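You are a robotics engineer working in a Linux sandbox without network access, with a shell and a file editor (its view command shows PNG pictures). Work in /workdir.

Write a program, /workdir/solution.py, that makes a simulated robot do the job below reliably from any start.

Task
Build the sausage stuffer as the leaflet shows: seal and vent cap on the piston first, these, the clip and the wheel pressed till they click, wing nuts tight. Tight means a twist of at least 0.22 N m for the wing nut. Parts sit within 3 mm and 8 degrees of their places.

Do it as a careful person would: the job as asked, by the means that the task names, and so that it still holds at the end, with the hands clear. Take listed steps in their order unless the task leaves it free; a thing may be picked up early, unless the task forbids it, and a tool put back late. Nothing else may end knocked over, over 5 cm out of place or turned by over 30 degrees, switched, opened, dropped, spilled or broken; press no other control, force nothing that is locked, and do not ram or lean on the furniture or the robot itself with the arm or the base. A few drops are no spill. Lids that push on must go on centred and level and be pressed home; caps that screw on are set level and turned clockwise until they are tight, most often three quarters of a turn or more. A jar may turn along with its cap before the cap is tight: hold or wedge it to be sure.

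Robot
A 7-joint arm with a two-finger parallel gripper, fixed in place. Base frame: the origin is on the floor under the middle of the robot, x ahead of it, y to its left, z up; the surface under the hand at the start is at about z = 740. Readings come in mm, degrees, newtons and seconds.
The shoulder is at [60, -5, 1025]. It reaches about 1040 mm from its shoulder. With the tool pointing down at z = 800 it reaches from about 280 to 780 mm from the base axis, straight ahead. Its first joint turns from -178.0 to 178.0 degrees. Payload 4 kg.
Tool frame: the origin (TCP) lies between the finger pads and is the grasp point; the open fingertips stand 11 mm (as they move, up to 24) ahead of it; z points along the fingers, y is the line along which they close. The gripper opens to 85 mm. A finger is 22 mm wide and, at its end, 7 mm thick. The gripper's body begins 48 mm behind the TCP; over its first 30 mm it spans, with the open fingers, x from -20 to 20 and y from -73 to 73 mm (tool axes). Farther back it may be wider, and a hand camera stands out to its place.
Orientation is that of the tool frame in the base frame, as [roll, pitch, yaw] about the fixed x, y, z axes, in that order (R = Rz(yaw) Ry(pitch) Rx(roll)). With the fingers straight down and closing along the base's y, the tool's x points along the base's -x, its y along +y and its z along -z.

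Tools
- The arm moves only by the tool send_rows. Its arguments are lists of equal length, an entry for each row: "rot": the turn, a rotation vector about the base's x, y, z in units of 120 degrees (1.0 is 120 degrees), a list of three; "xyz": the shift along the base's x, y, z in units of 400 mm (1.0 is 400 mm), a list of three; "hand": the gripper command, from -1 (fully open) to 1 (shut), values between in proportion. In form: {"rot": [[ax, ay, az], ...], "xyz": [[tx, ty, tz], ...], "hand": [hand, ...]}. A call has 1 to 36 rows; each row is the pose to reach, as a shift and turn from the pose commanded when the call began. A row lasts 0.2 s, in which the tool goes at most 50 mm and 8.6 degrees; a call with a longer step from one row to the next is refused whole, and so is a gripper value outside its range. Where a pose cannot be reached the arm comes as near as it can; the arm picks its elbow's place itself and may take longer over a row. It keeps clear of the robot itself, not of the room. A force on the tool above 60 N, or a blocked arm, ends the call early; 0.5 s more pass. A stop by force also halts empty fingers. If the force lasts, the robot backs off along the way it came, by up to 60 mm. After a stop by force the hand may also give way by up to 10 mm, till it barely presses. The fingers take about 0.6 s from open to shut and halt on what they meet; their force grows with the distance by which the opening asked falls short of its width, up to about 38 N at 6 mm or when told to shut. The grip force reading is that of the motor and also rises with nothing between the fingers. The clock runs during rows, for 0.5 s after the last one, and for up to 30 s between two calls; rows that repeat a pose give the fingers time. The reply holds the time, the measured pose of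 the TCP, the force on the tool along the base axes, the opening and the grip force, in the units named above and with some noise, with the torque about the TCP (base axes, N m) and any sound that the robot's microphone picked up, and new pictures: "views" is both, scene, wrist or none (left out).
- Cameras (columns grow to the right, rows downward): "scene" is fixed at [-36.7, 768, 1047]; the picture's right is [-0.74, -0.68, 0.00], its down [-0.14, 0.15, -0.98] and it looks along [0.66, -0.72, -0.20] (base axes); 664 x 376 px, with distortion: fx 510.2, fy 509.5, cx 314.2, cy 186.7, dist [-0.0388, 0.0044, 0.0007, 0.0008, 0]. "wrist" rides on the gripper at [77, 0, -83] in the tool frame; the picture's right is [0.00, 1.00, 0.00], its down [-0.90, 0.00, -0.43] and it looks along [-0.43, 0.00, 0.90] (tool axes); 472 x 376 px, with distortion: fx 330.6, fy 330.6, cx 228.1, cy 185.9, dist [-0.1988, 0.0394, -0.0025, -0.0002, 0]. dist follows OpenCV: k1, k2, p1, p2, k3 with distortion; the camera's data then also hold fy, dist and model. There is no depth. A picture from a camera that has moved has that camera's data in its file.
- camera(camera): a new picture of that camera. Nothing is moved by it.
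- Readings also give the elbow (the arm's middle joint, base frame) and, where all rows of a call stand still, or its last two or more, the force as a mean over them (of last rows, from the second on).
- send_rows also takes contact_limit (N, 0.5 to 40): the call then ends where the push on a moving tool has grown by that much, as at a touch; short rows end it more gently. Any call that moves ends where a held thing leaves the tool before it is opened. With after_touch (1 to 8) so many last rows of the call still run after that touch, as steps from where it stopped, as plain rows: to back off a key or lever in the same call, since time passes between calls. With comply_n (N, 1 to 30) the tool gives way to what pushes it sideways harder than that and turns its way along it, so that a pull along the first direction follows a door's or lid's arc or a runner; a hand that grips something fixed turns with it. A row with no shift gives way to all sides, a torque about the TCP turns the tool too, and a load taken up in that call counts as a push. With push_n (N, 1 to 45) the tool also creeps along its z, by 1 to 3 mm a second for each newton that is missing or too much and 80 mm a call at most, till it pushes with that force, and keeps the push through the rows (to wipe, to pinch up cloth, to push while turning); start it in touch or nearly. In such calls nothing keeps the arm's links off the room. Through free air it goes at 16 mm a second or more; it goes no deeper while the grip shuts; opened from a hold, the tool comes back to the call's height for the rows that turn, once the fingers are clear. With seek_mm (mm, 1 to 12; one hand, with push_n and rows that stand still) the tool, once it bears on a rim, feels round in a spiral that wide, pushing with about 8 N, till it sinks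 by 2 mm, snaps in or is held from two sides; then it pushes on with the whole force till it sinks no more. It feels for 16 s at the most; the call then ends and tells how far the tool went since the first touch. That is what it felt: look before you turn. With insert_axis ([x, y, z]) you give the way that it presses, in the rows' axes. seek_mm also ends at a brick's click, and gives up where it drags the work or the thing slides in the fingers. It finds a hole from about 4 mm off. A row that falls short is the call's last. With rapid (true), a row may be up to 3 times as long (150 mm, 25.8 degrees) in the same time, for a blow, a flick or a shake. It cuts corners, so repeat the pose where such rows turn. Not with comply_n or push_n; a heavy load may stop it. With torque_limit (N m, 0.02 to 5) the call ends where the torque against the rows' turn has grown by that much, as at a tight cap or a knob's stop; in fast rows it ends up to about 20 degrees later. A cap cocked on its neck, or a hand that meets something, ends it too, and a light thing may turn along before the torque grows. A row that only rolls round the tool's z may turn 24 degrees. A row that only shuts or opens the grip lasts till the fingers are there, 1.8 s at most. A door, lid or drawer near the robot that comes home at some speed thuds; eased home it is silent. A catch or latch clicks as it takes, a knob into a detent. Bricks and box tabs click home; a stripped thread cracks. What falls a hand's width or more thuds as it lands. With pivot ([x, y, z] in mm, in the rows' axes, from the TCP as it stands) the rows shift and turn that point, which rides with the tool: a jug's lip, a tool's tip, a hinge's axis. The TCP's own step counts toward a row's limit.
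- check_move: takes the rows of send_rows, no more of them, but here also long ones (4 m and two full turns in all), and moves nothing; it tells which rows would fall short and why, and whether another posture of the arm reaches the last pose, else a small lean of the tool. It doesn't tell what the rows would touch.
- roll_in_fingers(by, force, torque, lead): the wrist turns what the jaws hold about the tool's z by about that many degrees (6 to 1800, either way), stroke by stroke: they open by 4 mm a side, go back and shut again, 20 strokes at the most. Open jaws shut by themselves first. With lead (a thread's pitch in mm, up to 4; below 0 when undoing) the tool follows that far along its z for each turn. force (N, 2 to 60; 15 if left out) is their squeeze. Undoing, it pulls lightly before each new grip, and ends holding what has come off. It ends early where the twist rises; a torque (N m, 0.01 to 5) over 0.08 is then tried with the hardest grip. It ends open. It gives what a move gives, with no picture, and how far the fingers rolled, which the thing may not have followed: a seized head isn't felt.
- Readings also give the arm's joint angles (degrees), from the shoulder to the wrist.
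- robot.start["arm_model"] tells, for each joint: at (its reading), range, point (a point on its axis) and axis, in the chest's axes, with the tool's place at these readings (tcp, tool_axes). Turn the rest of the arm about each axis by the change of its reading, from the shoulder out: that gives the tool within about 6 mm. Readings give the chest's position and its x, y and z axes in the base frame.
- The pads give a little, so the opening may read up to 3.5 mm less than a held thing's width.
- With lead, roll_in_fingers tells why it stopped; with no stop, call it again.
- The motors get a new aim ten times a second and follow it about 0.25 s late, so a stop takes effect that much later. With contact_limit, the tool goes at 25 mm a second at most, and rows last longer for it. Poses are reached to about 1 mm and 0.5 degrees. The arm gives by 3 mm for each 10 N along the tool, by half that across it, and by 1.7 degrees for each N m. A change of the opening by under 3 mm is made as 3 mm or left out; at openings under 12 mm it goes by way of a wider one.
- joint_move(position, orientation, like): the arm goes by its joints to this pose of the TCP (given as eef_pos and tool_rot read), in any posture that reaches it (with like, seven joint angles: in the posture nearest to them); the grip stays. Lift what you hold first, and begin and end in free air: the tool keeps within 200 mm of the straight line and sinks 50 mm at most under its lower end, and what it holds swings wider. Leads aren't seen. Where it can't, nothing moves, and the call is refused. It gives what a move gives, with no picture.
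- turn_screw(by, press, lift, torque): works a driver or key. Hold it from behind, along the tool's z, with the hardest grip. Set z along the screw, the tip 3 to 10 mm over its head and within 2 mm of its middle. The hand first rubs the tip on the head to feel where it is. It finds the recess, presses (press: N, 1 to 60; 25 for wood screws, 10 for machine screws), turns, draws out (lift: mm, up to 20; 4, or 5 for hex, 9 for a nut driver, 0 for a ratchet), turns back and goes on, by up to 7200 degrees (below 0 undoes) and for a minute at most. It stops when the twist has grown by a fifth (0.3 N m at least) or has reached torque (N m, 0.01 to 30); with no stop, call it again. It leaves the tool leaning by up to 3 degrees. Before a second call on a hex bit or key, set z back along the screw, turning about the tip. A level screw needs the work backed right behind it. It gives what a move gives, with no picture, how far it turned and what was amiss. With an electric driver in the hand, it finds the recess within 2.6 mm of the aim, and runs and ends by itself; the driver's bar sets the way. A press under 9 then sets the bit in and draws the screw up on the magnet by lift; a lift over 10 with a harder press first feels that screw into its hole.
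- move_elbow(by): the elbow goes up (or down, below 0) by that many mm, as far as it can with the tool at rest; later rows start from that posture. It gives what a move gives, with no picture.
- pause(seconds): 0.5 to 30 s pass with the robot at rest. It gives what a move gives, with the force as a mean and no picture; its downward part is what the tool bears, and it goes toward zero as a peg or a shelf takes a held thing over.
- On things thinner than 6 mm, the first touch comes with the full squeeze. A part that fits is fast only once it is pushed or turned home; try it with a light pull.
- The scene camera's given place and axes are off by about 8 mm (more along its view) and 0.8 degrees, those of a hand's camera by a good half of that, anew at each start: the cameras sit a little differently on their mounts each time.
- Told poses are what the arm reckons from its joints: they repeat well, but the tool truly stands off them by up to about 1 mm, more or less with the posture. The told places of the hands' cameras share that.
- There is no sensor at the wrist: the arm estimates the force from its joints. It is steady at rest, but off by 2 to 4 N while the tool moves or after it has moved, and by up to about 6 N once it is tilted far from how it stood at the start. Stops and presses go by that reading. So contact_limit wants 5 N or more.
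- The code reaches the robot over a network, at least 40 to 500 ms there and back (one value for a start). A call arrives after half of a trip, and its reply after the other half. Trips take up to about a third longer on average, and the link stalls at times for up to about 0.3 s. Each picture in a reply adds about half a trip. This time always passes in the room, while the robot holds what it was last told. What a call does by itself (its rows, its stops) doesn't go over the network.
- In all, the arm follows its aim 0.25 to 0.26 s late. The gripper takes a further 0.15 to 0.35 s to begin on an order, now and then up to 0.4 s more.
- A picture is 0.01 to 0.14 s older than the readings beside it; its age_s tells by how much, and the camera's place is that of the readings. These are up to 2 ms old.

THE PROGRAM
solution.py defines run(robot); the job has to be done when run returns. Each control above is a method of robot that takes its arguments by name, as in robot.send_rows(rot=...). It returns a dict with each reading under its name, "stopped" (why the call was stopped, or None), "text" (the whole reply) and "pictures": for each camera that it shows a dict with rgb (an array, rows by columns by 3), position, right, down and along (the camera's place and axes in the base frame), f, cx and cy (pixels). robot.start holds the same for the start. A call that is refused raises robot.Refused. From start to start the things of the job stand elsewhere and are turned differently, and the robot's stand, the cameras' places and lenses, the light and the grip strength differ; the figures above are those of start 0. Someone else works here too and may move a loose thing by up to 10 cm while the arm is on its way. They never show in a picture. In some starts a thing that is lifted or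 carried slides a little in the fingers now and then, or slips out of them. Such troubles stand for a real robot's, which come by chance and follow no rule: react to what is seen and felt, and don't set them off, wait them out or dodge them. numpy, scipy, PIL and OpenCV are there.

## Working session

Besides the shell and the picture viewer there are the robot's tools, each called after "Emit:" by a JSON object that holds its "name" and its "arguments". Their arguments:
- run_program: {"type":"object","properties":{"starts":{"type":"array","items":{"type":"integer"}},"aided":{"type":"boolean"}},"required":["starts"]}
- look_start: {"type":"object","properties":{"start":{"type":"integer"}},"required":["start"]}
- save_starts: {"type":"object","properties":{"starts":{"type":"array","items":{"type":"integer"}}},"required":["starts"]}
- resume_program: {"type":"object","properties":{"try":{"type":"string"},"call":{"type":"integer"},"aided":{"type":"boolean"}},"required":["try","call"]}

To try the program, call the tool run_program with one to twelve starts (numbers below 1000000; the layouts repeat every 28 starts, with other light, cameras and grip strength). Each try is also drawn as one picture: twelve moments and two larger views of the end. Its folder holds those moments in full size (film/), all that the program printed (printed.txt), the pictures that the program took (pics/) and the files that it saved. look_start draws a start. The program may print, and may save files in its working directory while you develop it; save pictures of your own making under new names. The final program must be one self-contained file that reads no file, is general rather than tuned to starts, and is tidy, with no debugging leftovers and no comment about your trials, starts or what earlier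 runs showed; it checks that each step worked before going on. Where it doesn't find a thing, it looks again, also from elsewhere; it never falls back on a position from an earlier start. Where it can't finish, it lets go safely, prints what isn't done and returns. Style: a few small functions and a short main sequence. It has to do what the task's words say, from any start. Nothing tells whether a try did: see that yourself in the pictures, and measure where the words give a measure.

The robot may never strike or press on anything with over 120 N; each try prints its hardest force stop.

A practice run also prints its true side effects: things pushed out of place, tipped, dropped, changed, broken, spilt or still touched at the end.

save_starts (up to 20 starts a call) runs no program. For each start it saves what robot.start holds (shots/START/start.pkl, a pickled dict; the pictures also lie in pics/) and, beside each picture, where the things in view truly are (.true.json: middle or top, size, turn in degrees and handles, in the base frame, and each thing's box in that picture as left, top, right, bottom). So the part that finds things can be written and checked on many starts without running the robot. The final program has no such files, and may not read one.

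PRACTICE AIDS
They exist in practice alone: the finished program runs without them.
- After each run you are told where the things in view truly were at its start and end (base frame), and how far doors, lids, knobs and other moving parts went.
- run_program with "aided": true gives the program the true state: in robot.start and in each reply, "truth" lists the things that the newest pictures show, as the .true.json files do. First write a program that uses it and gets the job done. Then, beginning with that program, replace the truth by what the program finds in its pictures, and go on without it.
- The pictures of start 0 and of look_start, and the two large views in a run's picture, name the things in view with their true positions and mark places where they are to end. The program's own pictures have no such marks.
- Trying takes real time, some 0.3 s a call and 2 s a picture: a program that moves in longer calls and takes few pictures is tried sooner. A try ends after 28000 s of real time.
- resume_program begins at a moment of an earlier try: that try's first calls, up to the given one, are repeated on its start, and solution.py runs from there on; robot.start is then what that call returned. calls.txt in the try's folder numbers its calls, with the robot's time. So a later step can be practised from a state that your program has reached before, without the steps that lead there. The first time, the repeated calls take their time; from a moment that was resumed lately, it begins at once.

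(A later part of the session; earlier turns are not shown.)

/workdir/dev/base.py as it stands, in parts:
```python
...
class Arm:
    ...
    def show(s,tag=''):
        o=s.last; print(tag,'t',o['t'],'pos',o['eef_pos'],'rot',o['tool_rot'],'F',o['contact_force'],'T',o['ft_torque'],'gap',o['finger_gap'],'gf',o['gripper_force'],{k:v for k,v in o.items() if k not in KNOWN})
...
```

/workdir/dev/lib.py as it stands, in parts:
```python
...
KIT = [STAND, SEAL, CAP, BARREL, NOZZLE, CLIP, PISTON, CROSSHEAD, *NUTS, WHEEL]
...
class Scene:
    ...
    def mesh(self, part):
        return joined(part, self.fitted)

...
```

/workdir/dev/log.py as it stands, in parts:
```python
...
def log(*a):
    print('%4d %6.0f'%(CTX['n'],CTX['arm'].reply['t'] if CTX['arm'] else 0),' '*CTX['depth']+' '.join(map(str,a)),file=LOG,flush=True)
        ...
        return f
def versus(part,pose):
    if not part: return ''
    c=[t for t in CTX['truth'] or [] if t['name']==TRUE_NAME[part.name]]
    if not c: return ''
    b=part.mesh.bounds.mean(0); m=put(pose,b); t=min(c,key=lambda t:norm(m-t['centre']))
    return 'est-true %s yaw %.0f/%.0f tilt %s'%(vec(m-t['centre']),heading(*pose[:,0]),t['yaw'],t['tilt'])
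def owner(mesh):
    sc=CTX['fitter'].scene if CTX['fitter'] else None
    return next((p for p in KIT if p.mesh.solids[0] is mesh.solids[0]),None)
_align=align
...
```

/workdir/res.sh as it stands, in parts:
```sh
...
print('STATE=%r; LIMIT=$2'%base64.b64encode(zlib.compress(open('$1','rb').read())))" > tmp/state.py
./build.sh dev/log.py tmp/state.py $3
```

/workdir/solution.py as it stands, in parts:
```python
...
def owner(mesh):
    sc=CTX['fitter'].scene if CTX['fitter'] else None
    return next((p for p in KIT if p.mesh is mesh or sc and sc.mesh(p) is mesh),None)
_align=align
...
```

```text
    pose, match = align(mesh, self.poses[host], [shot], self.things(host).values(), (3, 3, 0, 0, 0, 0.5))
                  ~~~~~^^^^^^^^^^^^^^^^^^^^^^^^^^^^^^^^^^^^^^^^^^^^^^^^^^^^^^^^^^^^^^^^^^^^^^^^^^^^^^^^^^
  File "solution.py", line 1288, in align
    log('align',brief(p),'d',vec(change(pose,new)),'m %.2f'%m,fmt(new),versus(p,new))
                                                                       ~~~~~~^^^^^^^
  File "solution.py", line 1277, in versus
    c=[t for t in CTX['truth'] or [] if t['name']==TRUE_NAME[part.name]]
                                                             ^^^^^^^^^
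AttributeError: 'NoneType' object has no attribute 'name'

start 18: the program crashed; ended at 687 s after 379 calls; force stops 0; side effects: stuffer clip is still touched; picture: runs/029_start18/film.png
truly, at the start (base frame, mm): stuffer stand middle [535.0, 335.0, 824.0], turned -89.0 degrees; stuffer barrel middle [582.0, 550.0, 797.0], turned 58.0 degrees; stuffing nozzle middle [380.0, 411.0, 751.0], turned -80.0 degrees; stuffer piston middle [576.0, 176.0, 822.0], turned -149.0 degrees; stuffer crosshead middle [404.0, 175.0, 751.0], turned -147.0 degrees; nozzle clip middle [327.0, 235.0, 748.0], turned 19.0 degrees; piston seal middle [437.0, 563.0, 745.0], turned -135.0 degrees; vent cap middle [358.0, 326.0, 746.0], turned 94.0 degrees; wing nut middle [504.0, -1.0, 750.0], turned -14.0 degrees; wing nut middle [390.0, 274.0, 750.0], turned -50.0 degrees; hand wheel middle [463.0, 55.0, 752.0], turned 52.0 degrees; yellow sprouting tier middle [395.0, -98.0, 761.0], turned 61.0 degrees; orange sprouting tier middle [571.0, -123.0, 761.0], turned 11.0 degrees
truly, at the end (base frame, mm): stuffer stand middle [535.0, 335.0, 824.0], turned -89.0 degrees; stuffer barrel middle [538.0, 335.0, 811.0], turned -87.0 degrees; stuffing nozzle middle [457.0, 334.0, 771.0], turned -89.0 degrees; stuffer crosshead middle [404.0, 175.0, 751.0], turned -147.0 degrees; nozzle clip middle [488.0, 334.0, 813.0], turned 90.0 degrees; wing nut middle [504.0, -1.0, 750.0], turned -14.0 degrees; wing nut middle [390.0, 274.0, 750.0], turned -50.0 degrees; hand wheel middle [463.0, 55.0, 752.0], turned 52.0 degrees; leaflet middle [783.0, 339.0, 873.0], turned -89.0 degrees
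Traceback (most recent call last):
  File "solution.py", line 1353, in run
    try: _run(Counted(robot))
         ~~~~^^^^^^^^^^^^^^^^
  File "solution.py", line 1187, in run
    while steps and persist(fitter, *steps[0]):
                    ~~~~~~~^^^^^^^^^^^^^^^^^^^
  File "solution.py", line 1349, in persist
    return _persist(fitter,name,step)
  File "solution.py", line 1175, in persist
    step(attempt)
    ~~~~^^^^^^^^^
  File "solution.py", line 1245, in g
    r=f(self,*a,**k)
  File "solution.py", line 1158, in mount
    self.fit(part)
    ~~~~~~~~^^^^^^
  File "solution.py", line 1245, in g
    r=f(self,*a,**k)
  File "solution.py", line 1098, in fit
    free = self.insert(part, self.seats[part])
  File "solution.py", line 1245, in g
    r=f(self,*a,**k)
  File "solution.py", line 1082, in insert
    scene.aim(part, self.sight())
    ~~~~~~~~~^^^^^^^^^^^^^^^^^^^^
  File "solution.py", line 880, in aim
    pose, match = align(mesh, self.poses[host], [shot], self.things(host).values(), (3, 3, 0, 0, 0, 0.5))
                  ~~~~~^^^^^^^^^^^^^^^^^^^^^^^^^^^^^^^^^^^^^^^^^^^^^^^^^^^^^^^^^^^^^^^^^^^^^^^^^^^^^^^^^^
  File "solution.py", line 1288, in align
    log('align',brief(p),'d',vec(change(pose,new)),'m %.2f'%m,fmt(new),versus(p,new))
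                                                                       ~~~~~~^^^^^^^
  File "solution.py", line 1277, in versus
    c=[t for t in CTX['truth'] or [] if t['name']==TRUE_NAME[part.name]]
                                                             ^^^^^^^^^
AttributeError: 'NoneType' object has no attribute 'name'

start 19: the program crashed; ended at 1191 s after 522 calls; force stops 0; side effects: stuffer clip is still touched; picture: runs/029_start19/film.png
truly, at the start (base frame, mm): stuffer stand middle [612.0, 243.0, 824.0], turned -80.0 degrees; stuffer barrel middle [644.0, 521.0, 797.0], turned 70.0 degrees; stuffing nozzle middle [425.0, 356.0, 751.0], turned -121.0 degrees; stuffer piston middle [582.0, 32.0, 822.0], turned -58.0 degrees; stuffer crosshead middle [407.0, 85.0, 751.0], turned 110.0 degrees; nozzle clip middle [413.0, 516.0, 748.0], turned -163.0 degrees; piston seal middle [519.0, 418.0, 745.0], turned 92.0 degrees; vent cap middle [545.0, 106.0, 746.0], turned -85.0 degrees; wing nut middle [376.0, 463.0, 750.0], turned -37.0 degrees; wing nut middle [411.0, 190.0, 750.0], turned -71.0 degrees; hand wheel middle [396.0, -51.0, 752.0], turned -16.0 degrees; yellow sprouting tier middle [466.0, -169.0, 761.0], turned 61.0 degrees
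truly, at the end (base frame, mm): stuffer stand middle [612.0, 243.0, 824.0], turned -80.0 degrees; stuffer barrel middle [616.0, 244.0, 811.0], turned -81.0 degrees; stuffing nozzle middle [535.0, 230.0, 771.0], turned -80.0 degrees; stuffer piston middle [577.0, -49.0, 822.0], turned 119.0 degrees; stuffer crosshead middle [407.0, 85.0, 751.0], turned 110.0 degrees; nozzle clip middle [567.0, 237.0, 813.0], turned 100.0 degrees; piston seal middle [577.0, -49.0, 754.0], turned -147.0 degrees; vent cap middle [567.0, -32.0, 768.0], turned 77.0 degrees; wing nut middle [376.0, 463.0, 750.0], turned -37.0 degrees; wing nut middle [411.0, 190.0, 750.0], turned -71.0 degrees; hand wheel middle [396.0, -51.0, 752.0], turned -16.0 degrees; leaflet middle [853.0, 268.0, 873.0], turned -89.0 degrees; yellow sprouting tier middle [466.0, -169.0, 761.0], turned 61.0 degrees; orange sprouting tier middle [641.0, -193.0, 761.0], turned 11.0 degrees
Trying to fit the nozzle: the nozzle has shifted in the fingers.
Traceback (most recent call last):
  File "solution.py", line 1353, in run
    try: _run(Counted(robot))
         ~~~~^^^^^^^^^^^^^^^^
  File "solution.py", line 1187, in run
    while steps and persist(fitter, *steps[0]):
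                    ~~~~~~~^^^^^^^^^^^^^^^^^^^
  File "solution.py", line 1349, in persist
    return _persist(fitter,name,step)
  File "solution.py", line 1175, in persist
    step(attempt)
    ~~~~^^^^^^^^^
  File "solution.py", line 1245, in g
    r=f(self,*a,**k)
  File "solution.py", line 1158, in mount
    self.fit(part)
    ~~~~~~~~^^^^^^
  File "solution.py", line 1245, in g
    r=f(self,*a,**k)
  File "solution.py", line 1098, in fit
    free = self.insert(part, self.seats[part])
  File "solution.py", line 1245, in g
    r=f(self,*a,**k)
  File "solution.py", line 1082, in insert
    scene.aim(part, self.sight())
    ~~~~~~~~~^^^^^^^^^^^^^^^^^^^^
  File "solution.py", line 880, in aim
    pose, match = align(mesh, self.poses[host], [shot], self.things(host).values(), (3, 3, 0, 0, 0, 0.5))
                  ~~~~~^^^^^^^^^^^^^^^^^^^^^^^^^^^^^^^^^^^^^^^^^^^^^^^^^^^^^^^^^^^^^^^^^^^^^^^^^^^^^^^^^^
  File "solution.py", line 1288, in align
    log('align',brief(p),'d',vec(change(pose,new)),'m %.2f'%m,fmt(new),versus(p,new))
                                                                       ~~~~~~^^^^^^^
  File "solution.py", line 1277, in versus
    c=[t for t in CTX['truth'] or [] if t['name']==TRUE_NAME[part.name]]
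                                                             ^^^^^^^^^
AttributeError: 'NoneType' object has no attribute 'name'

start 20: the program crashed; ended at 739 s after 370 calls; force stops 0; side effects: stuffer clip is still touched; picture: runs/029_start20/film.png
truly, at the start (base frame, mm): stuffer stand middle [630.0, 149.0, 824.0], turned -74.0 degrees; stuffer barrel middle [669.0, 354.0, 797.0], turned 131.0 degrees; stuffing nozzle middle [504.0, 273.0, 751.0], turned -73.0 degrees; stuffer piston middle [683.0, -1.0, 822.0], turned -149.0 degrees; stuffer crosshead middle [518.0, -67.0, 751.0], turned -77.0 degrees; nozzle clip middle [439.0, 318.0, 748.0], turned 53.0 degrees; piston seal middle [545.0, 397.0, 745.0], turned 51.0 degrees; vent cap middle [514.0, 54.0, 746.0], turned 50.0 degrees; wing nut middle [542.0, 19.0, 750.0], turned -40.0 degrees; wing nut middle [406.0, 363.0, 750.0], turned 176.0 degrees; hand wheel middle [765.0, -96.0, 752.0], turned 53.0 degrees; yellow sprouting tier middle [502.0, -275.0, 761.0], turned 61.0 degrees; wooden lid knob middle [454.0, -429.0, 754.0], turned -89.0 degrees; siphon cap middle [524.0, -413.0, 751.0], turned -89.0 degrees; siphon cap middle [525.0, -473.0, 751.0], turned -89.0 degrees; orange sprouting tier middle [677.0, -299.0, 761.0], turned 11.0 degrees
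truly, at the end (base frame, mm): stuffer stand middle [630.0, 149.0, 824.0], turned -74.0 degrees; stuffer barrel middle [634.0, 150.0, 811.0], turned -74.0 degrees; stuffing nozzle middle [555.0, 126.0, 771.0], turned -74.0 degrees; stuffer piston middle [682.0, -2.0, 822.0], turned -149.0 degrees; stuffer crosshead middle [518.0, -67.0, 751.0], turned -77.0 degrees; nozzle clip middle [586.0, 135.0, 813.0], turned 107.0 degrees; piston seal middle [682.0, -2.0, 754.0], turned 37.0 degrees; vent cap middle [665.0, -12.0, 768.0], turned -134.0 degrees; wing nut middle [542.0, 19.0, 750.0], turned -40.0 degrees; wing nut middle [406.0, 363.0, 750.0], turned 176.0 degrees; hand wheel middle [765.0, -96.0, 752.0], turned 53.0 degrees; leaflet middle [889.0, 162.0, 873.0], turned -89.0 degrees; yellow sprouting tier middle [502.0, -275.0, 761.0], turned 61.0 degrees; orange sprouting tier middle [677.0, -299.0, 761.0], turned 11.0 degrees
Traceback (most recent call last):
  File "solution.py", line 1353, in run
    try: _run(Counted(robot))
         ~~~~^^^^^^^^^^^^^^^^
  File "solution.py", line 1187, in run
    while steps and persist(fitter, *steps[0]):
                    ~~~~~~~^^^^^^^^^^^^^^^^^^^
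  File "solution.py", line 1349, in persist
    return _persist(fitter,name,step)
  File "solution.py", line 1175, in persist
    step(attempt)
    ~~~~^^^^^^^^^
  File "solution.py", line 1245, in g
    r=f(self,*a,**k)
  File "solution.py", line 1158, in mount
    self.fit(part)
    ~~~~~~~~^^^^^^
  File "solution.py", line 1245, in g
    r=f(self,*a,**k)
  File "solution.py", line 1098, in fit
    free = self.insert(part, self.seats[part])
  File "solution.py", line 1245, in g
    r=f(self,*a,**k)
  File "solution.py", line 1082, in insert
    scene.aim(part, self.sight())
    ~~~~~~~~~^^^^^^^^^^^^^^^^^^^^
  File "solution.py", line 880, in aim
    pose, match = align(mesh, self.poses[host], [shot], self.things(host).values(), (3, 3, 0, 0, 0, 0.5))
                  ~~~~~^^^^^^^^^^^^^^^^^^^^^^^^^^^^^^^^^^^^^^^^^^^^^^^^^^^^^^^^^^^^^^^^^^^^^^^^^^^^^^^^^^
  File "solution.py", line 1288, in align
    log('align',brief(p),'d',vec(change(pose,new)),'m %.2f'%m,fmt(new),versus(p,new))
                                                                       ~~~~~~^^^^^^^
  File "solution.py", line 1277, in versus
    c=[t for t in CTX['truth'] or [] if t['name']==TRUE_NAME[part.name]]
                                                             ^^^^^^^^^
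AttributeError: 'NoneType' object has no attribute 'name'

start 21: the program crashed; ended at 895 s after 460 calls; force stops 0; side effects: stuffer clip is still touched; picture: runs/029_start21/film.png
truly, at the start (base frame, mm): stuffer stand middle [617.0, 307.0, 824.0], turned -81.0 degrees; stuffer barrel middle [639.0, 579.0, 797.0], turned 147.0 degrees; stuffing nozzle middle [422.0, 441.0, 751.0], turned -100.0 degrees; stuffer piston middle [688.0, 62.0, 822.0], turned -162.0 degrees; stuffer crosshead middle [530.0, 170.0, 751.0], turned -33.0 degrees; nozzle clip middle [385.0, 324.0, 748.0], turned -57.0 degrees; piston seal middle [525.0, 494.0, 745.0], turned -54.0 degrees; vent cap middle [512.0, 102.0, 746.0], turned 70.0 degrees; wing nut middle [448.0, 276.0, 750.0], turned -8.0 degrees; wing nut middle [465.0, 84.0, 750.0], turned -33.0 degrees; hand wheel middle [381.0, 36.0, 752.0], turned 162.0 degrees
truly, at the end (base frame, mm): stuffer stand middle [604.0, 302.0, 824.0], turned -81.0 degrees; stuffer barrel middle [608.0, 302.0, 811.0], turned -80.0 degrees; stuffing nozzle middle [527.0, 289.0, 771.0], turned -81.0 degrees; stuffer piston middle [689.0, 62.0, 822.0], turned -161.0 degrees; stuffer crosshead middle [530.0, 170.0, 751.0], turned -33.0 degrees; nozzle clip middle [558.0, 296.0, 812.0], turned -80.0 degrees; piston seal middle [689.0, 62.0, 754.0], turned -108.0 degrees; vent cap middle [670.0, 56.0, 768.0], turned 160.0 degrees; wing nut middle [448.0, 276.0, 750.0], turned -8.0 degrees; wing nut middle [386.0, 134.0, 750.0], turned -38.0 degrees; hand wheel middle [381.0, 36.0, 752.0], turned 162.0 degrees; leaflet middle [853.0, 339.0, 873.0], turned -89.0 degrees; yellow sprouting tier middle [466.0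, -98.0, 761.0], turned 61.0 degrees; orange sprouting tier middle [641.0, -123.0, 761.0], turned 11.0 degrees
Trying to fit the vent cap: the vent cap has shifted in the fingers.
Traceback (most recent call last):
  File "solution.py", line 1353, in run
    try: _run(Counted(robot))
         ~~~~^^^^^^^^^^^^^^^^
  File "solution.py", line 1187, in run
    while steps and persist(fitter, *steps[0]):
                    ~~~~~~~^^^^^^^^^^^^^^^^^^^
  File "solution.py", line 1349, in persist
    return _persist(fitter,name,step)
  File "solution.py", line 1175, in persist
    step(attempt)
    ~~~~^^^^^^^^^
  File "solution.py", line 1245, in g
    r=f(self,*a,**k)
  File "solution.py", line 1158, in mount
    self.fit(part)
    ~~~~~~~~^^^^^^
  File "solution.py", line 1245, in g
    r=f(self,*a,**k)
  File "solution.py", line 1098, in fit
    free = self.insert(part, self.seats[part])
  File "solution.py", line 1245, in g
    r=f(self,*a,**k)
  File "solution.py", line 1082, in insert
    scene.aim(part, self.sight())
    ~~~~~~~~~^^^^^^^^^^^^^^^^^^^^
  File "solution.py", line 880, in aim
    pose, match = align(mesh, self.poses[host], [shot], self.things(host).values(), (3, 3, 0, 0, 0, 0.5))
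                  ~~~~~^^^^^^^^^^^^^^^^^^^^^^^^^^^^^^^^^^^^^^^^^^^^^^^^^^^^^^^^^^^^^^^^^^^^^^^^^^^^^^^^^^
  File "solution.py", line 1288, in align
    log('align',brief(p),'d',vec(change(pose,new)),'m %.2f'%m,fmt(new),versus(p,new))
                                                                       ~~~~~~^^^^^^^
  File "solution.py", line 1277, in versus
    c=[t for t in CTX['truth'] or [] if t['name']==TRUE_NAME[part.name]]
                                                             ^^^^^^^^^
AttributeError: 'NoneType' object has no attribute 'name'

start 22: the program crashed; ended at 870 s after 434 calls; force stops 0; side effects: stuffer clip is still touched; picture: runs/029_start22/film.png
truly, at the start (base frame, mm): stuffer stand middle [590.0, 256.0, 824.0], turned -88.0 degrees; stuffer barrel middle [649.0, 497.0, 797.0], turned 78.0 degrees; stuffing nozzle middle [469.0, 364.0, 751.0], turned -81.0 degrees; stuffer piston middle [647.0, 105.0, 822.0], turned -149.0 degrees; stuffer crosshead middle [572.0, 12.0, 751.0], turned 126.0 degrees; nozzle clip middle [500.0, 450.0, 748.0], turned -48.0 degrees; piston seal middle [416.0, 516.0, 745.0], turned -3.0 degrees; vent cap middle [500.0, 102.0, 746.0], turned 38.0 degrees; wing nut middle [371.0, 193.0, 750.0], turned -144.0 degrees; wing nut middle [464.0, 131.0, 750.0], turned 8.0 degrees; hand wheel middle [391.0, -23.0, 752.0], turned -20.0 degrees; yellow sprouting tier middle [466.0, -169.0, 761.0], turned 61.0 degrees; orange sprouting tier middle [641.0, -194.0, 761.0], turned 11.0 degrees; siphon cap middle [488.0, -308.0, 751.0], turned -89.0 degrees; wooden lid knob middle [418.0, -324.0, 754.0], turned -89.0 degrees
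truly, at the end (base frame, mm): stuffer stand middle [590.0, 256.0, 824.0], turned -88.0 degrees; stuffer barrel middle [594.0, 255.0, 811.0], turned -90.0 degrees; stuffing nozzle middle [512.0, 253.0, 771.0], turned -88.0 degrees; stuffer piston middle [645.0, 106.0, 822.0], turned -151.0 degrees; stuffer crosshead middle [572.0, 12.0, 751.0], turned 126.0 degrees; nozzle clip middle [544.0, 254.0, 813.0], turned -89.0 degrees; piston seal middle [645.0, 106.0, 754.0], turned -5.0 degrees; vent cap middle [628.0, 97.0, 768.0], turned -148.0 degrees; wing nut middle [371.0, 193.0, 750.0], turned -144.0 degrees; wing nut middle [464.0, 131.0, 750.0], turned 8.0 degrees; hand wheel middle [391.0, -23.0, 752.0], turned -20.0 degrees; leaflet middle [854.0, 268.0, 873.0], turned -89.0 degrees; yellow sprouting tier middle [466.0, -169.0, 761.0], turned 61.0 degrees
Trying to fit the nozzle: the nozzle has shifted in the fingers.
Traceback (most recent call last):
  File "solution.py", line 1353, in run
    try: _run(Counted(robot))
         ~~~~^^^^^^^^^^^^^^^^
  File "solution.py", line 1187, in run
    while steps and persist(fitter, *steps[0]):
                    ~~~~~~~^^^^^^^^^^^^^^^^^^^
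  File "solution.py", line 1349, in persist
    return _persist(fitter,name,step)
  File "solution.py", line 1175, in persist
    step(attempt)
    ~~~~^^^^^^^^^
  File "solution.py", line 1245, in g
    r=f(self,*a,**k)
  File "solution.py", line 1158, in mount
    self.fit(part)
    ~~~~~~~~^^^^^^
  File "solution.py", line 1245, in g
    r=f(self,*a,**k)
  File "solution.py", line 1098, in fit
    free = self.insert(part, self.seats[part])
  File "solution.py", line 1245, in g
    r=f(self,*a,**k)
  File "solution.py", line 1082, in insert
    scene.aim(part, self.sight())
    ~~~~~~~~~^^^^^^^^^^^^^^^^^^^^
  File "solution.py", line 880, in aim
    pose, match = align(mesh, self.poses[host], [shot], self.things(host).values(), (3, 3, 0, 0, 0, 0.5))
                  ~~~~~^^^^^^^^^^^^^^^^^^^^^^^^^^^^^^^^^^^^^^^^^^^^^^^^^^^^^^^^^^^^^^^^^^^^^^^^^^^^^^^^^^
  File "solution.py", line 1288, in align
    log('align',brief(p),'d',vec(change(pose,new)),'m %.2f'%m,fmt(new),versus(p,new))
                                                                       ~~~~~~^^^^^^^
  File "solution.py", line 1277, in versus
    c=[t for t in CTX['truth'] or [] if t['name']==TRUE_NAME[part.name]]
                                                             ^^^^^^^^^
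AttributeError: 'NoneType' object has no attribute 'name'
```

```bash
cd /workdir; python3 - <<'E'
s=open('dev/log.py').read()
s=s.replace("return next((p for p in KIT if p.mesh is mesh or sc and sc.mesh(p) is mesh),None)","return next((p for p in KIT if p.mesh.solids[0] is mesh.solids[0]),None)")
s=s.replace("def versus(part,pose):\n","def versus(part,pose):\n    if not part: return ''\n")
open('dev/log.py','w').write(s)
E
show(){ sed -n "/===== fit the $2/,/===== $3/p" runs/$1/log.txt | sed 's/\(locate [a-z ]*[0-9]* [^ ]*\) [0-9.+ ]*/\1 /' | cut -c1-175; }
echo 12; show 029_start12 barrel fit | head -40; echo 16; show 029_start16 barrel fit | head -40
```

```text
12
 286    520 ===== fit the barrel cpu 50
 286    520 mount barrel 0
 286    520  fit barrel
 286    520   fetch barrel
 286    520    find barrel
 289    526     locate barrel 0.74+0.55 [688.5 498.8 740.0 | 0.0 0.0 -56.0] est-true (-0.0 -0.2 0.5) yaw -56/-61 tilt 0
 299    545     align barrel d (0.0 -0.1 0.0 0.0 0.0 -5.1) m 0.60 [688.5 498.7 740.0 | 0.0 0.0 -61.1] est-true (-0.2 0.1 0.5) yaw -61/-61 tilt 0
 299    545     align barrel d (-0.0 0.0 0.0 0.0 0.0 0.0) m 0.60 [688.5 498.7 740.0 | 0.0 0.0 -61.1] est-true (-0.2 0.1 0.5) yaw -61/-61 tilt 0
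 299    545    shelve barrel 
 299    545     pick barrel grip(78)
 299    545      take barrel grip(78)
 305    557       align barrel d (0.1 0.2 0.0 0.0 0.0 0.0) m 0.64 [688.6 498.9 740.0 | 0.0 0.0 -61.1] est-true (-0.1 0.3 0.5) yaw -61/-61 tilt 0
 310    565     set_down [742.0 -20.0 740.0 | 0.0 0.0 -135.0]
 313    572      lower 17
 314    575       . [742.8 -20.1 844.1 | 180.0 -30.0 -29.9] F (-0.6 -0.4 0.8) Tz 0.13 gap 77.9  stopped in row 10: the force on the tool changed b 
 315    576      release
 317    578    find barrel
 321    584     locate barrel 0.66+0.54 [742.7 -20.5 740.0 | 0.0 0.0 -136.0] est-true (-0.1 -0.5 0.5) yaw -136/-135 tilt 0
 332    606     align barrel d (-0.0 0.2 0.0 0.0 0.0 0.4) m 0.65 [742.7 -20.3 740.0 | 0.0 0.0 -135.6] est-true (-0.1 -0.4 0.5) yaw -136/-135 tilt 0
 332    606     align barrel d (-0.0 0.0 0.0 0.0 0.0 0.0) m 0.65 [742.7 -20.2 740.0 | 0.0 0.0 -135.6] est-true (-0.1 -0.4 0.5) yaw -136/-135 tilt 0
 332    606    pick barrel grip(78)
 332    606     take barrel grip(78)
 338    618      align barrel d (0.1 -0.1 0.0 0.0 0.0 0.1) m 0.75 [742.8 -20.4 740.0 | 0.0 0.0 -135.5] est-true (-0.1 -0.5 0.5) yaw -136/-135 tilt 0
 343    626   insert barrel [0.0 0.0 14.0 | 0.0 0.0 0.0]
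 348    633    align barrel d (0.8 1.0 -0.9 0.7 -0.2 0.5) m 0.71 [619.0 296.0 804.1 | 1.0 0.4 -67.5] est-true (0.2 0.1 0.5) yaw -67/-63 tilt 1
 348    633    SIGHT barrel px 1.8 old est-true (-0.4 -0.2 1.4) yaw -68/-63 tilt 1 fit est-true (0.2 0.1 0.5) yaw -67/-63 tilt 1
 348    633    align stand d (0.5 -0.4 0.0 0.0 0.0 0.3) m 0.53 [618.4 294.3 740.0 | 0.0 0.0 -67.8] est-true (-0.2 -0.2 1.6) yaw -68/-68 tilt 0
 351    637    lower 55
 352    642     . [617.1 294.5 868.3 | 180.0 -15.4 82.0] F (-2.0 0.3 -1.0) Tz -0.30 gap 77.5  stopped in row 23: the force on the tool changed b 
 352    642    bear 8 (-0.6 -1.2 -1.6)
 353    643     . [617.4 294.7 868.4 | -179.9 -15.3 82.1] F (-2.2 -0.4 3.0) Tz -0.26 gap 77.5   
 354    645     . [617.4 294.7 868.3 | 180.0 -15.3 82.0] F (-2.2 -1.3 5.7) Tz -0.27 gap 77.5   
 354    645    feel
 355    661     . [617.0 291.9 866.6 | 178.7 -15.5 86.8] F (-1.2 -1.5 6.5) Tz 0.19 gap 77.5   : [-0.4, -3.0, -1.6] chest pos
 360    665    align barrel d (0.4 4.9 1.7 3.8 -0.5 0.2) m 0.65 [617.6 299.5 805.8 | 1.5 3.5 -67.4] est-true (-0.4 0.6 2.0) yaw -67/-62 tilt 3
 360    665    SIGHT barrel px 7.5 old est-true (-0.3 -0.6 0.6) yaw -68/-62 tilt 3 fit est-true (-0.4 0.6 2.0) yaw -67/-62 tilt 3
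 360    665    align stand d (-0.1 -0.3 0.0 0.0 0.0 0.0) m 0.53 [618.3 294.1 740.0 | 0.0 0.0 -67.8] est-true (-0.3 -0.5 1.6) yaw -68/-68 tilt 0
 363    669    lower 55
 364    674     . [617.2 297.9 869.0 | -179.7 -11.7 81.3] F (-2.9 2.0 -0.1) Tz -0.32 gap 77.5  stopped in row 23: the force on the tool changed b 
 364    674    bear 8 (-2.1 -1.0 -1.0)
16
 259    518 ===== fit the barrel cpu 56
 259    518 mount barrel 0
 259    518  fit barrel
 259    518   fetch barrel
 259    518    find barrel
 263    526     locate barrel 0.75+0.62 [726.1 540.3 740.0 | 0.0 0.0 -3.8] est-true (1.7 -1.1 0.5) yaw -4/-34 tilt 0
 272    542     align barrel d (0.1 -0.0 0.0 0.0 0.0 1.0) m 0.56 [726.1 540.3 740.0 | 0.0 0.0 -2.7] est-true (1.9 -1.1 0.5) yaw -3/-34 tilt 0
 272    542     align barrel d (0.0 0.0 0.0 0.0 0.0 -1.0) m 0.60 [726.1 540.3 740.0 | 0.0 0.0 -33.8] est-true (-0.9 -0.2 0.5) yaw -34/-34 tilt 0
 272    542    shelve barrel 
 272    542     pick barrel grip(78)
 272    542      take barrel grip(78)
 277    552       align barrel d (0.1 0.4 0.0 0.0 0.0 -0.0) m 0.67 [726.2 540.7 740.0 | 0.0 0.0 -33.8] est-true (-0.8 0.2 0.5) yaw -34/-34 tilt 0
 280    558     set_down [646.0 76.0 740.0 | 0.0 0.0 -60.0]
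 284    567      lower 17
 285    569       . [647.5 77.2 847.1 | 179.8 -45.1 15.1] F (0.2 -0.9 -1.1) Tz 0.46 gap 77.6  stopped in row 10: the force on the tool changed b 
 286    570      release
 288    574    find barrel
 292    580     locate barrel 0.64+0.57 [643.6 76.1 740.0 | 0.0 0.0 -48.9] est-true (-0.5 -0.5 0.5) yaw -49/-56 tilt 0
 304    605     align barrel d (-0.0 0.2 0.0 0.0 0.0 -7.5) m 0.59 [643.6 76.3 740.0 | 0.0 0.0 -56.4] est-true (-1.0 0.3 0.5) yaw -56/-56 tilt 0
 304    605     align barrel d (-0.0 0.0 0.0 0.0 0.0 -0.1) m 0.59 [643.6 76.3 740.0 | 0.0 0.0 -56.5] est-true (-1.0 0.3 0.5) yaw -56/-56 tilt 0
 304    605    pick barrel grip(78)
 304    605     take barrel grip(78)
 310    618      align barrel d (0.4 0.0 0.0 0.0 0.0 0.2) m 0.66 [644.0 76.3 740.0 | 0.0 0.0 -56.2] est-true (-0.5 0.3 0.5) yaw -56/-56 tilt 0
 313    624   insert barrel [0.0 0.0 14.0 | 0.0 0.0 0.0]
 314    627    . [644.0 76.5 1046.8 | -179.9 0.1 93.6] F (-0.8 0.5 -0.3) Tz 0.03 gap 67.1 thud stopped in row 7: the held thing left the tool; th 
 314    627    TROUBLE it slipped out of the fingers
 314    627 recover
 314    627 mount barrel 1
 314    627  find stand
 319    636   locate stand 0.87+0.37 [623.4 289.0 740.0 | 0.0 0.0 -88.5] est-true (-0.9 0.7 1.6) yaw -89/-88 tilt 0
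 319    636  confirm barrel [0.0 0.0 14.0 | 0.0 0.0 0.0]
 320    636   align barrel d (-0.0 -0.3 5.5 0.2 0.2 0.5) m 0.46 [623.4 288.7 759.5 | -0.2 0.2 -88.0] est-true (-61.9 202.3 20.0) yaw -88/-57 tilt 0
 323    642   align barrel d (-0.4 -0.6 4.2 -0.5 0.4 -4.0) m 0.38 [623.0 288.4 758.2 | -0.4 -0.5 -92.5] est-true (-62.1 203.1 18.8) yaw -93/-57 tilt 0
 328    651   align barrel d (-0.3 0.3 6.6 0.0 0.1 1.4) m 0.46 [623.1 289.3 760.6 | -0.1 0.0 -87.1] est-true (-62.2 203.0 21.1) yaw -87/-57 tilt 0
 328    651   -> 
 328    651  fit barrel
 328    651   fetch barrel
 328    651    find barrel
 333    659     locate barrel 0.55+0.39 [693.6 98.5 740.0 | 0.0 0.0 -27.7] est-true (11.0 7.7 0.5) yaw -28/-57 tilt 0
 345    683     align barrel d (-8.0 -8.2 0.0 0.0 0.0 6.2) m 0.44 [685.6 90.3 740.0 | 0.0 0.0 -21.6] est-true (3.6 -0.8 0.5) yaw -22/-57 tilt 0
```

```bash
cd /workdir; cat > dev/show.sh <<'E'
#!/bin/sh
# show.sh run from to [width]: the log between two call numbers, shortened
awk -v a=$2 -v b=$3 '$1>=a && $1<=b' /workdir/runs/$1/log.txt | sed 's/\(locate [a-z ]*[0-9]* [^ ]*\) [0-9.+ ]*/\1 /; s/  */ /g; s/stopped in row/STOP/; s/: the force on the tool changed.*//; s/est-true/e/g' | cut -c1-${4:-165}
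E
chmod +x dev/show.sh; dev/show.sh 029_start12 365 400 | head -40; for r in 19 22 21 5; do echo == $r; n=$(grep -m1 "TROUBLE.*\(shifted\|slipped\)" runs/029_start$r/log.txt | awk '{print $1}'); dev/show.sh 029_start$r $((n-16)) $((n+1)); done
```

```text
 365 675 . [617.6 297.8 868.8 | -179.5 -11.7 81.3] F (-3.4 1.6 4.7) Tz -0.34 gap 77.5 
 366 677 . [617.6 297.9 868.4 | -179.5 -11.6 81.1] F (-4.1 -0.2 6.6) Tz -0.37 gap 77.5 
 366 677 feel
 367 693 . [618.1 307.1 862.1 | 179.2 -9.0 86.2] F (-1.9 0.0 6.5) Tz 0.11 gap 77.5 : [0.4, 9.2, -6.3] chest posit
 367 693 bear 8 (-2.1 -1.0 -1.0)
 367 693 bear 1 (-2.1 -1.0 -1.0)
 368 695 . [617.9 306.9 862.0 | 179.1 -9.1 86.2] F (-2.4 2.2 -0.2) Tz -0.01 gap 77.5 
 368 695 release
 370 697 confirm barrel [0.0 0.0 14.0 | 0.0 0.0 0.0]
 371 697 align barrel d (0.2 -0.1 -5.9 -0.3 -0.1 -5.9) m 0.49 [618.5 293.9 748.1 | -0.0 -0.3 -73.8] e (-0.8 -5.3 -10.4) yaw -74/-58 tilt 6
 371 697 -> 1
 371 697 ===== fit the nozzle cpu 61
 371 697 mount nozzle 0
 371 697 fit nozzle
 371 697 fetch nozzle
 371 697 find nozzle
 376 705 locate nozzle 0.56+0.78 [535.9 440.6 755.7 | 8.0 0.0 -55.0] e (-0.7 -0.7 -0.0) yaw -55/-55 tilt 8
 376 705 pick nozzle grip(18)
 376 705 take nozzle grip(18)
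 381 712 align nozzle d (0.1 0.2 0.0 -0.0 0.0 0.1) m 0.83 [536.0 440.9 755.7 | 8.0 0.0 -54.9] e (-0.6 -0.5 -0.0) yaw -55/-55 tilt 8
 385 719 insert nozzle [0.0 -53.3 31.5 | 0.0 0.0 0.0]
 390 727 align nozzle d (0.0 -0.1 0.5 0.1 -0.5 -0.1) m 0.75 [568.4 274.3 819.1 | 0.5 0.2 -67.7] e (-0.1 -0.7 -0.2) yaw -68/-68 tilt 0
 390 727 SIGHT nozzle px 0.4 old e (-0.1 -0.6 -0.3) yaw -68/-68 tilt 0 fit e (-0.1 -0.7 -0.2) yaw -68/-68 tilt 0
 390 727 align stand d (-0.3 0.0 0.0 0.0 0.0 0.1) m 0.56 [618.0 294.1 740.0 | 0.0 0.0 -67.7] e (-0.6 -0.5 1.6) yaw -68/-68 tilt 0
 393 730 lower 51
 394 736 . [539.0 261.6 789.6 | -179.7 -17.1 22.2] F (-1.3 0.7 0.7) Tz -0.06 gap 18.2 STOP 27
 394 736 bear 3 (-1.0 -0.5 -0.8)
 395 737 . [538.9 261.6 789.5 | -179.7 -17.2 22.2] F (-1.7 0.5 2.3) Tz -0.07 gap 18.2 
 395 737 bear 8 (-1.0 -0.5 -0.8)
 396 739 . [538.8 261.6 789.4 | -179.7 -17.4 22.2] F (-3.5 -0.5 7.7) Tz -0.08 gap 18.2 
 396 739 bear 1 (-1.0 -0.5 -0.8)
 397 740 . [538.1 262.3 790.2 | -179.7 -17.1 22.2] F (-0.9 -0.1 -0.1) Tz -0.05 gap 18.2 
 397 740 release
 399 742 confirm nozzle [0.0 -53.3 31.5 | 0.0 0.0 0.0]
 400 742 align nozzle d (-0.7 0.5 -2.5 0.3 -0.7 -0.3) m 0.68 [568.0 274.3 769.0 | 0.7 0.0 -67.9] e (-0.5 -0.5 -2.4) yaw -68/-68 tilt 3
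 400 742 -> 1
 400 742 ===== fit the clip cpu 62
 400 742 mount clip 0
 400 742 fit clip
 400 742 fetch clip
== 19
 433 1003 lower 51
 434 1006 . [536.3 231.2 823.9 | 180.0 -16.9 10.4] F (-0.2 -2.7 -1.7) Tz 0.06 gap 18.0 STOP 10
 434 1006 bear 3 (-0.6 -2.8 -2.5)
 435 1008 . [536.6 231.0 822.9 | 180.0 -16.9 10.4] F (-0.5 -3.0 -1.3) Tz 0.09 gap 18.0 
 436 1010 . [536.5 231.2 821.7 | 180.0 -16.9 10.4] F (-0.5 -2.8 -1.2) Tz 0.14 gap 18.0 
 437 1012 . [536.5 231.1 820.8 | 180.0 -17.0 10.4] F (-0.6 -3.3 -1.0) Tz 0.19 gap 18.0 
 440 1014 align nozzle d (2.3 1.0 -0.8 1.7 -7.7 0.5) m 0.37 [571.5 238.5 816.5 | 7.8 0.3 -79.1] e (2.3 2.1 -1.1) yaw -79/-78 tilt 15
 440 1014 SIGHT nozzle px 10.0 old e (-0.3 1.3 4.4) yaw -80/-78 tilt 15 fit e (2.3 2.1 -1.1) yaw -79/-78 tilt 15
 440 1014 align stand d (0.1 -0.2 0.0 0.0 0.0 -0.1) m 0.51 [621.9 246.4 740.0 | 0.0 0.0 -79.8] e (0.7 1.8 1.6) yaw -80/-80 tilt 0
 442 1018 lower 51
 443 1023 . [534.1 230.0 811.3 | 179.6 -8.7 9.8] F (-3.6 -2.8 1.7) Tz 0.14 gap 18.0 STOP 17
 443 1023 bear 3 (-1.8 -2.1 -0.3)
 447 1027 align nozzle d (7.6 1.3 -6.9 -0.6 2.7 0.2) m 0.31 [577.3 238.4 810.3 | -2.9 -0.0 -79.7] e (9.8 3.3 -2.0) yaw -80/-79 tilt 20
 447 1027 TROUBLE the nozzle has shifted in the fingers
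 447 1027 recover
 447 1027 set_down [455.5 339.8 755.7 | 8.0 0.0 -121.1]
== 22
 331 698 align nozzle d (0.4 0.0 0.4 -0.1 -0.5 -0.2) m 0.75 [546.4 253.7 817.9 | 0.6 -0.1 -88.7] e (0.3 -0.1 -0.5) yaw -89/-89 tilt 0
 331 698 SIGHT nozzle px 1.0 old e (-0.1 -0.2 -0.6) yaw -88/-89 tilt 0 fit e (0.3 -0.1 -0.5) yaw -89/-89 tilt 0
 331 698 align stand d (0.4 -0.0 0.0 0.0 0.0 0.0) m 0.54 [599.3 255.4 740.0 | 0.0 0.0 -88.3] e (-0.0 -0.9 1.6) yaw -88/-88 tilt 0
 332 700 lower 51
 333 704 . [513.0 253.7 817.4 | 180.0 -17.2 1.4] F (-1.3 -0.7 0.5) Tz 0.02 gap 17.5 STOP 13
 333 704 bear 3 (-1.2 1.3 0.8)
 334 705 . [513.0 253.2 816.1 | 180.0 -17.3 1.5] F (-2.4 -0.6 1.9) Tz -0.04 gap 17.5 
 335 706 . [512.6 252.9 815.3 | -179.9 -17.1 1.7] F (-3.3 -0.0 2.7) Tz 0.02 gap 17.5 
 338 709 align nozzle d (10.5 0.6 -1.7 0.2 -2.8 -0.0) m 0.38 [556.7 254.9 816.5 | 2.6 0.1 -88.4] e (8.7 0.9 3.0) yaw -88/-88 tilt 20
 338 709 SIGHT nozzle px 28.9 old e (-1.9 0.4 6.3) yaw -88/-88 tilt 20 fit e (8.7 0.9 3.0) yaw -88/-88 tilt 20
 338 709 align stand d (0.0 -0.0 0.0 0.0 0.0 -0.0) m 0.48 [599.3 255.4 740.0 | 0.0 0.0 -88.3] e (-0.0 -0.9 1.6) yaw -88/-88 tilt 0
 341 713 lower 51
 342 718 . [503.2 252.4 803.7 | 180.0 -14.4 1.7] F (-1.0 -0.1 0.4) Tz 0.00 gap 17.5 STOP 21
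 342 718 bear 3 (-0.1 -0.1 -1.6)
 345 721 align nozzle d (-5.0 -0.8 -4.3 -0.3 6.1 -0.6) m 0.33 [540.7 253.0 813.4 | -5.8 -0.5 -88.9] e (-1.2 -0.6 9.8) yaw -89/-89 tilt 49
 345 721 TROUBLE the nozzle has shifted in the fingers
 345 721 recover
 345 721 set_down [502.3 368.5 755.7 | 8.0 0.0 -81.5]
== 21
 204 409 align vent cap d (-1.3 -2.0 0.0 0.0 -0.0 -2.6) m 0.54 [585.0 53.9 746.3 | -44.8 -90.0 0.0] e (-0.7 0.5 0.3) yaw -45/-135 tilt 90
 207 415 insert vent cap [19.4 0.0 20.0 | 0.0 0.0 -15.0]
 213 427 align vent cap d (-1.1 0.4 -0.1 0.1 0.5 0.2) m 0.34 [668.4 56.4 784.0 | -0.2 -0.4 -173.0] e (-0.6 0.4 1.0) yaw -173/177 tilt 2
 213 427 TROUBLE the vent cap has shifted in the fingers
 213 427 recover
 213 427 set_down [585.0 53.9 746.3 | -44.8 -90.0 0.0]
== 5
 201 394 align vent cap d (-0.0 -0.1 0.0 0.0 0.0 -0.4) m 0.59 [435.4 -77.8 746.3 | 117.4 -90.0 0.0] e (0.1 -0.9 0.3) yaw 117/-153 tilt 90
 201 394 hollow 0.29 [435.4 -77.8 746.3 | 117.4 -90.0 0.0]
 201 394 hollow 0.70 [442.8 -92.0 746.3 | -62.6 -90.0 0.0]
 201 394 shelve piston 
 201 394 pick piston grip(12)
 201 394 take piston grip(12)
 209 411 align piston d (-0.3 0.0 0.0 0.0 0.0 0.0) m 0.74 [568.6 49.0 740.0 | 0.0 0.0 44.9] e (-0.4 -0.0 0.0) yaw 45/43 tilt 0
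 212 416 set_down [550.0 -68.0 740.0 | 0.0 0.0 105.0]
 213 418 . [565.7 49.9 1013.4 | -179.8 -15.2 -29.8] F (1.2 1.6 1.6) Tz -0.22 gap 4.4 STOP 4: the held thing left the tool; th 
 213 418 TROUBLE it slipped out of the fingers
 213 418 recover
 213 418 mount vent cap 2
 213 418 find piston
```

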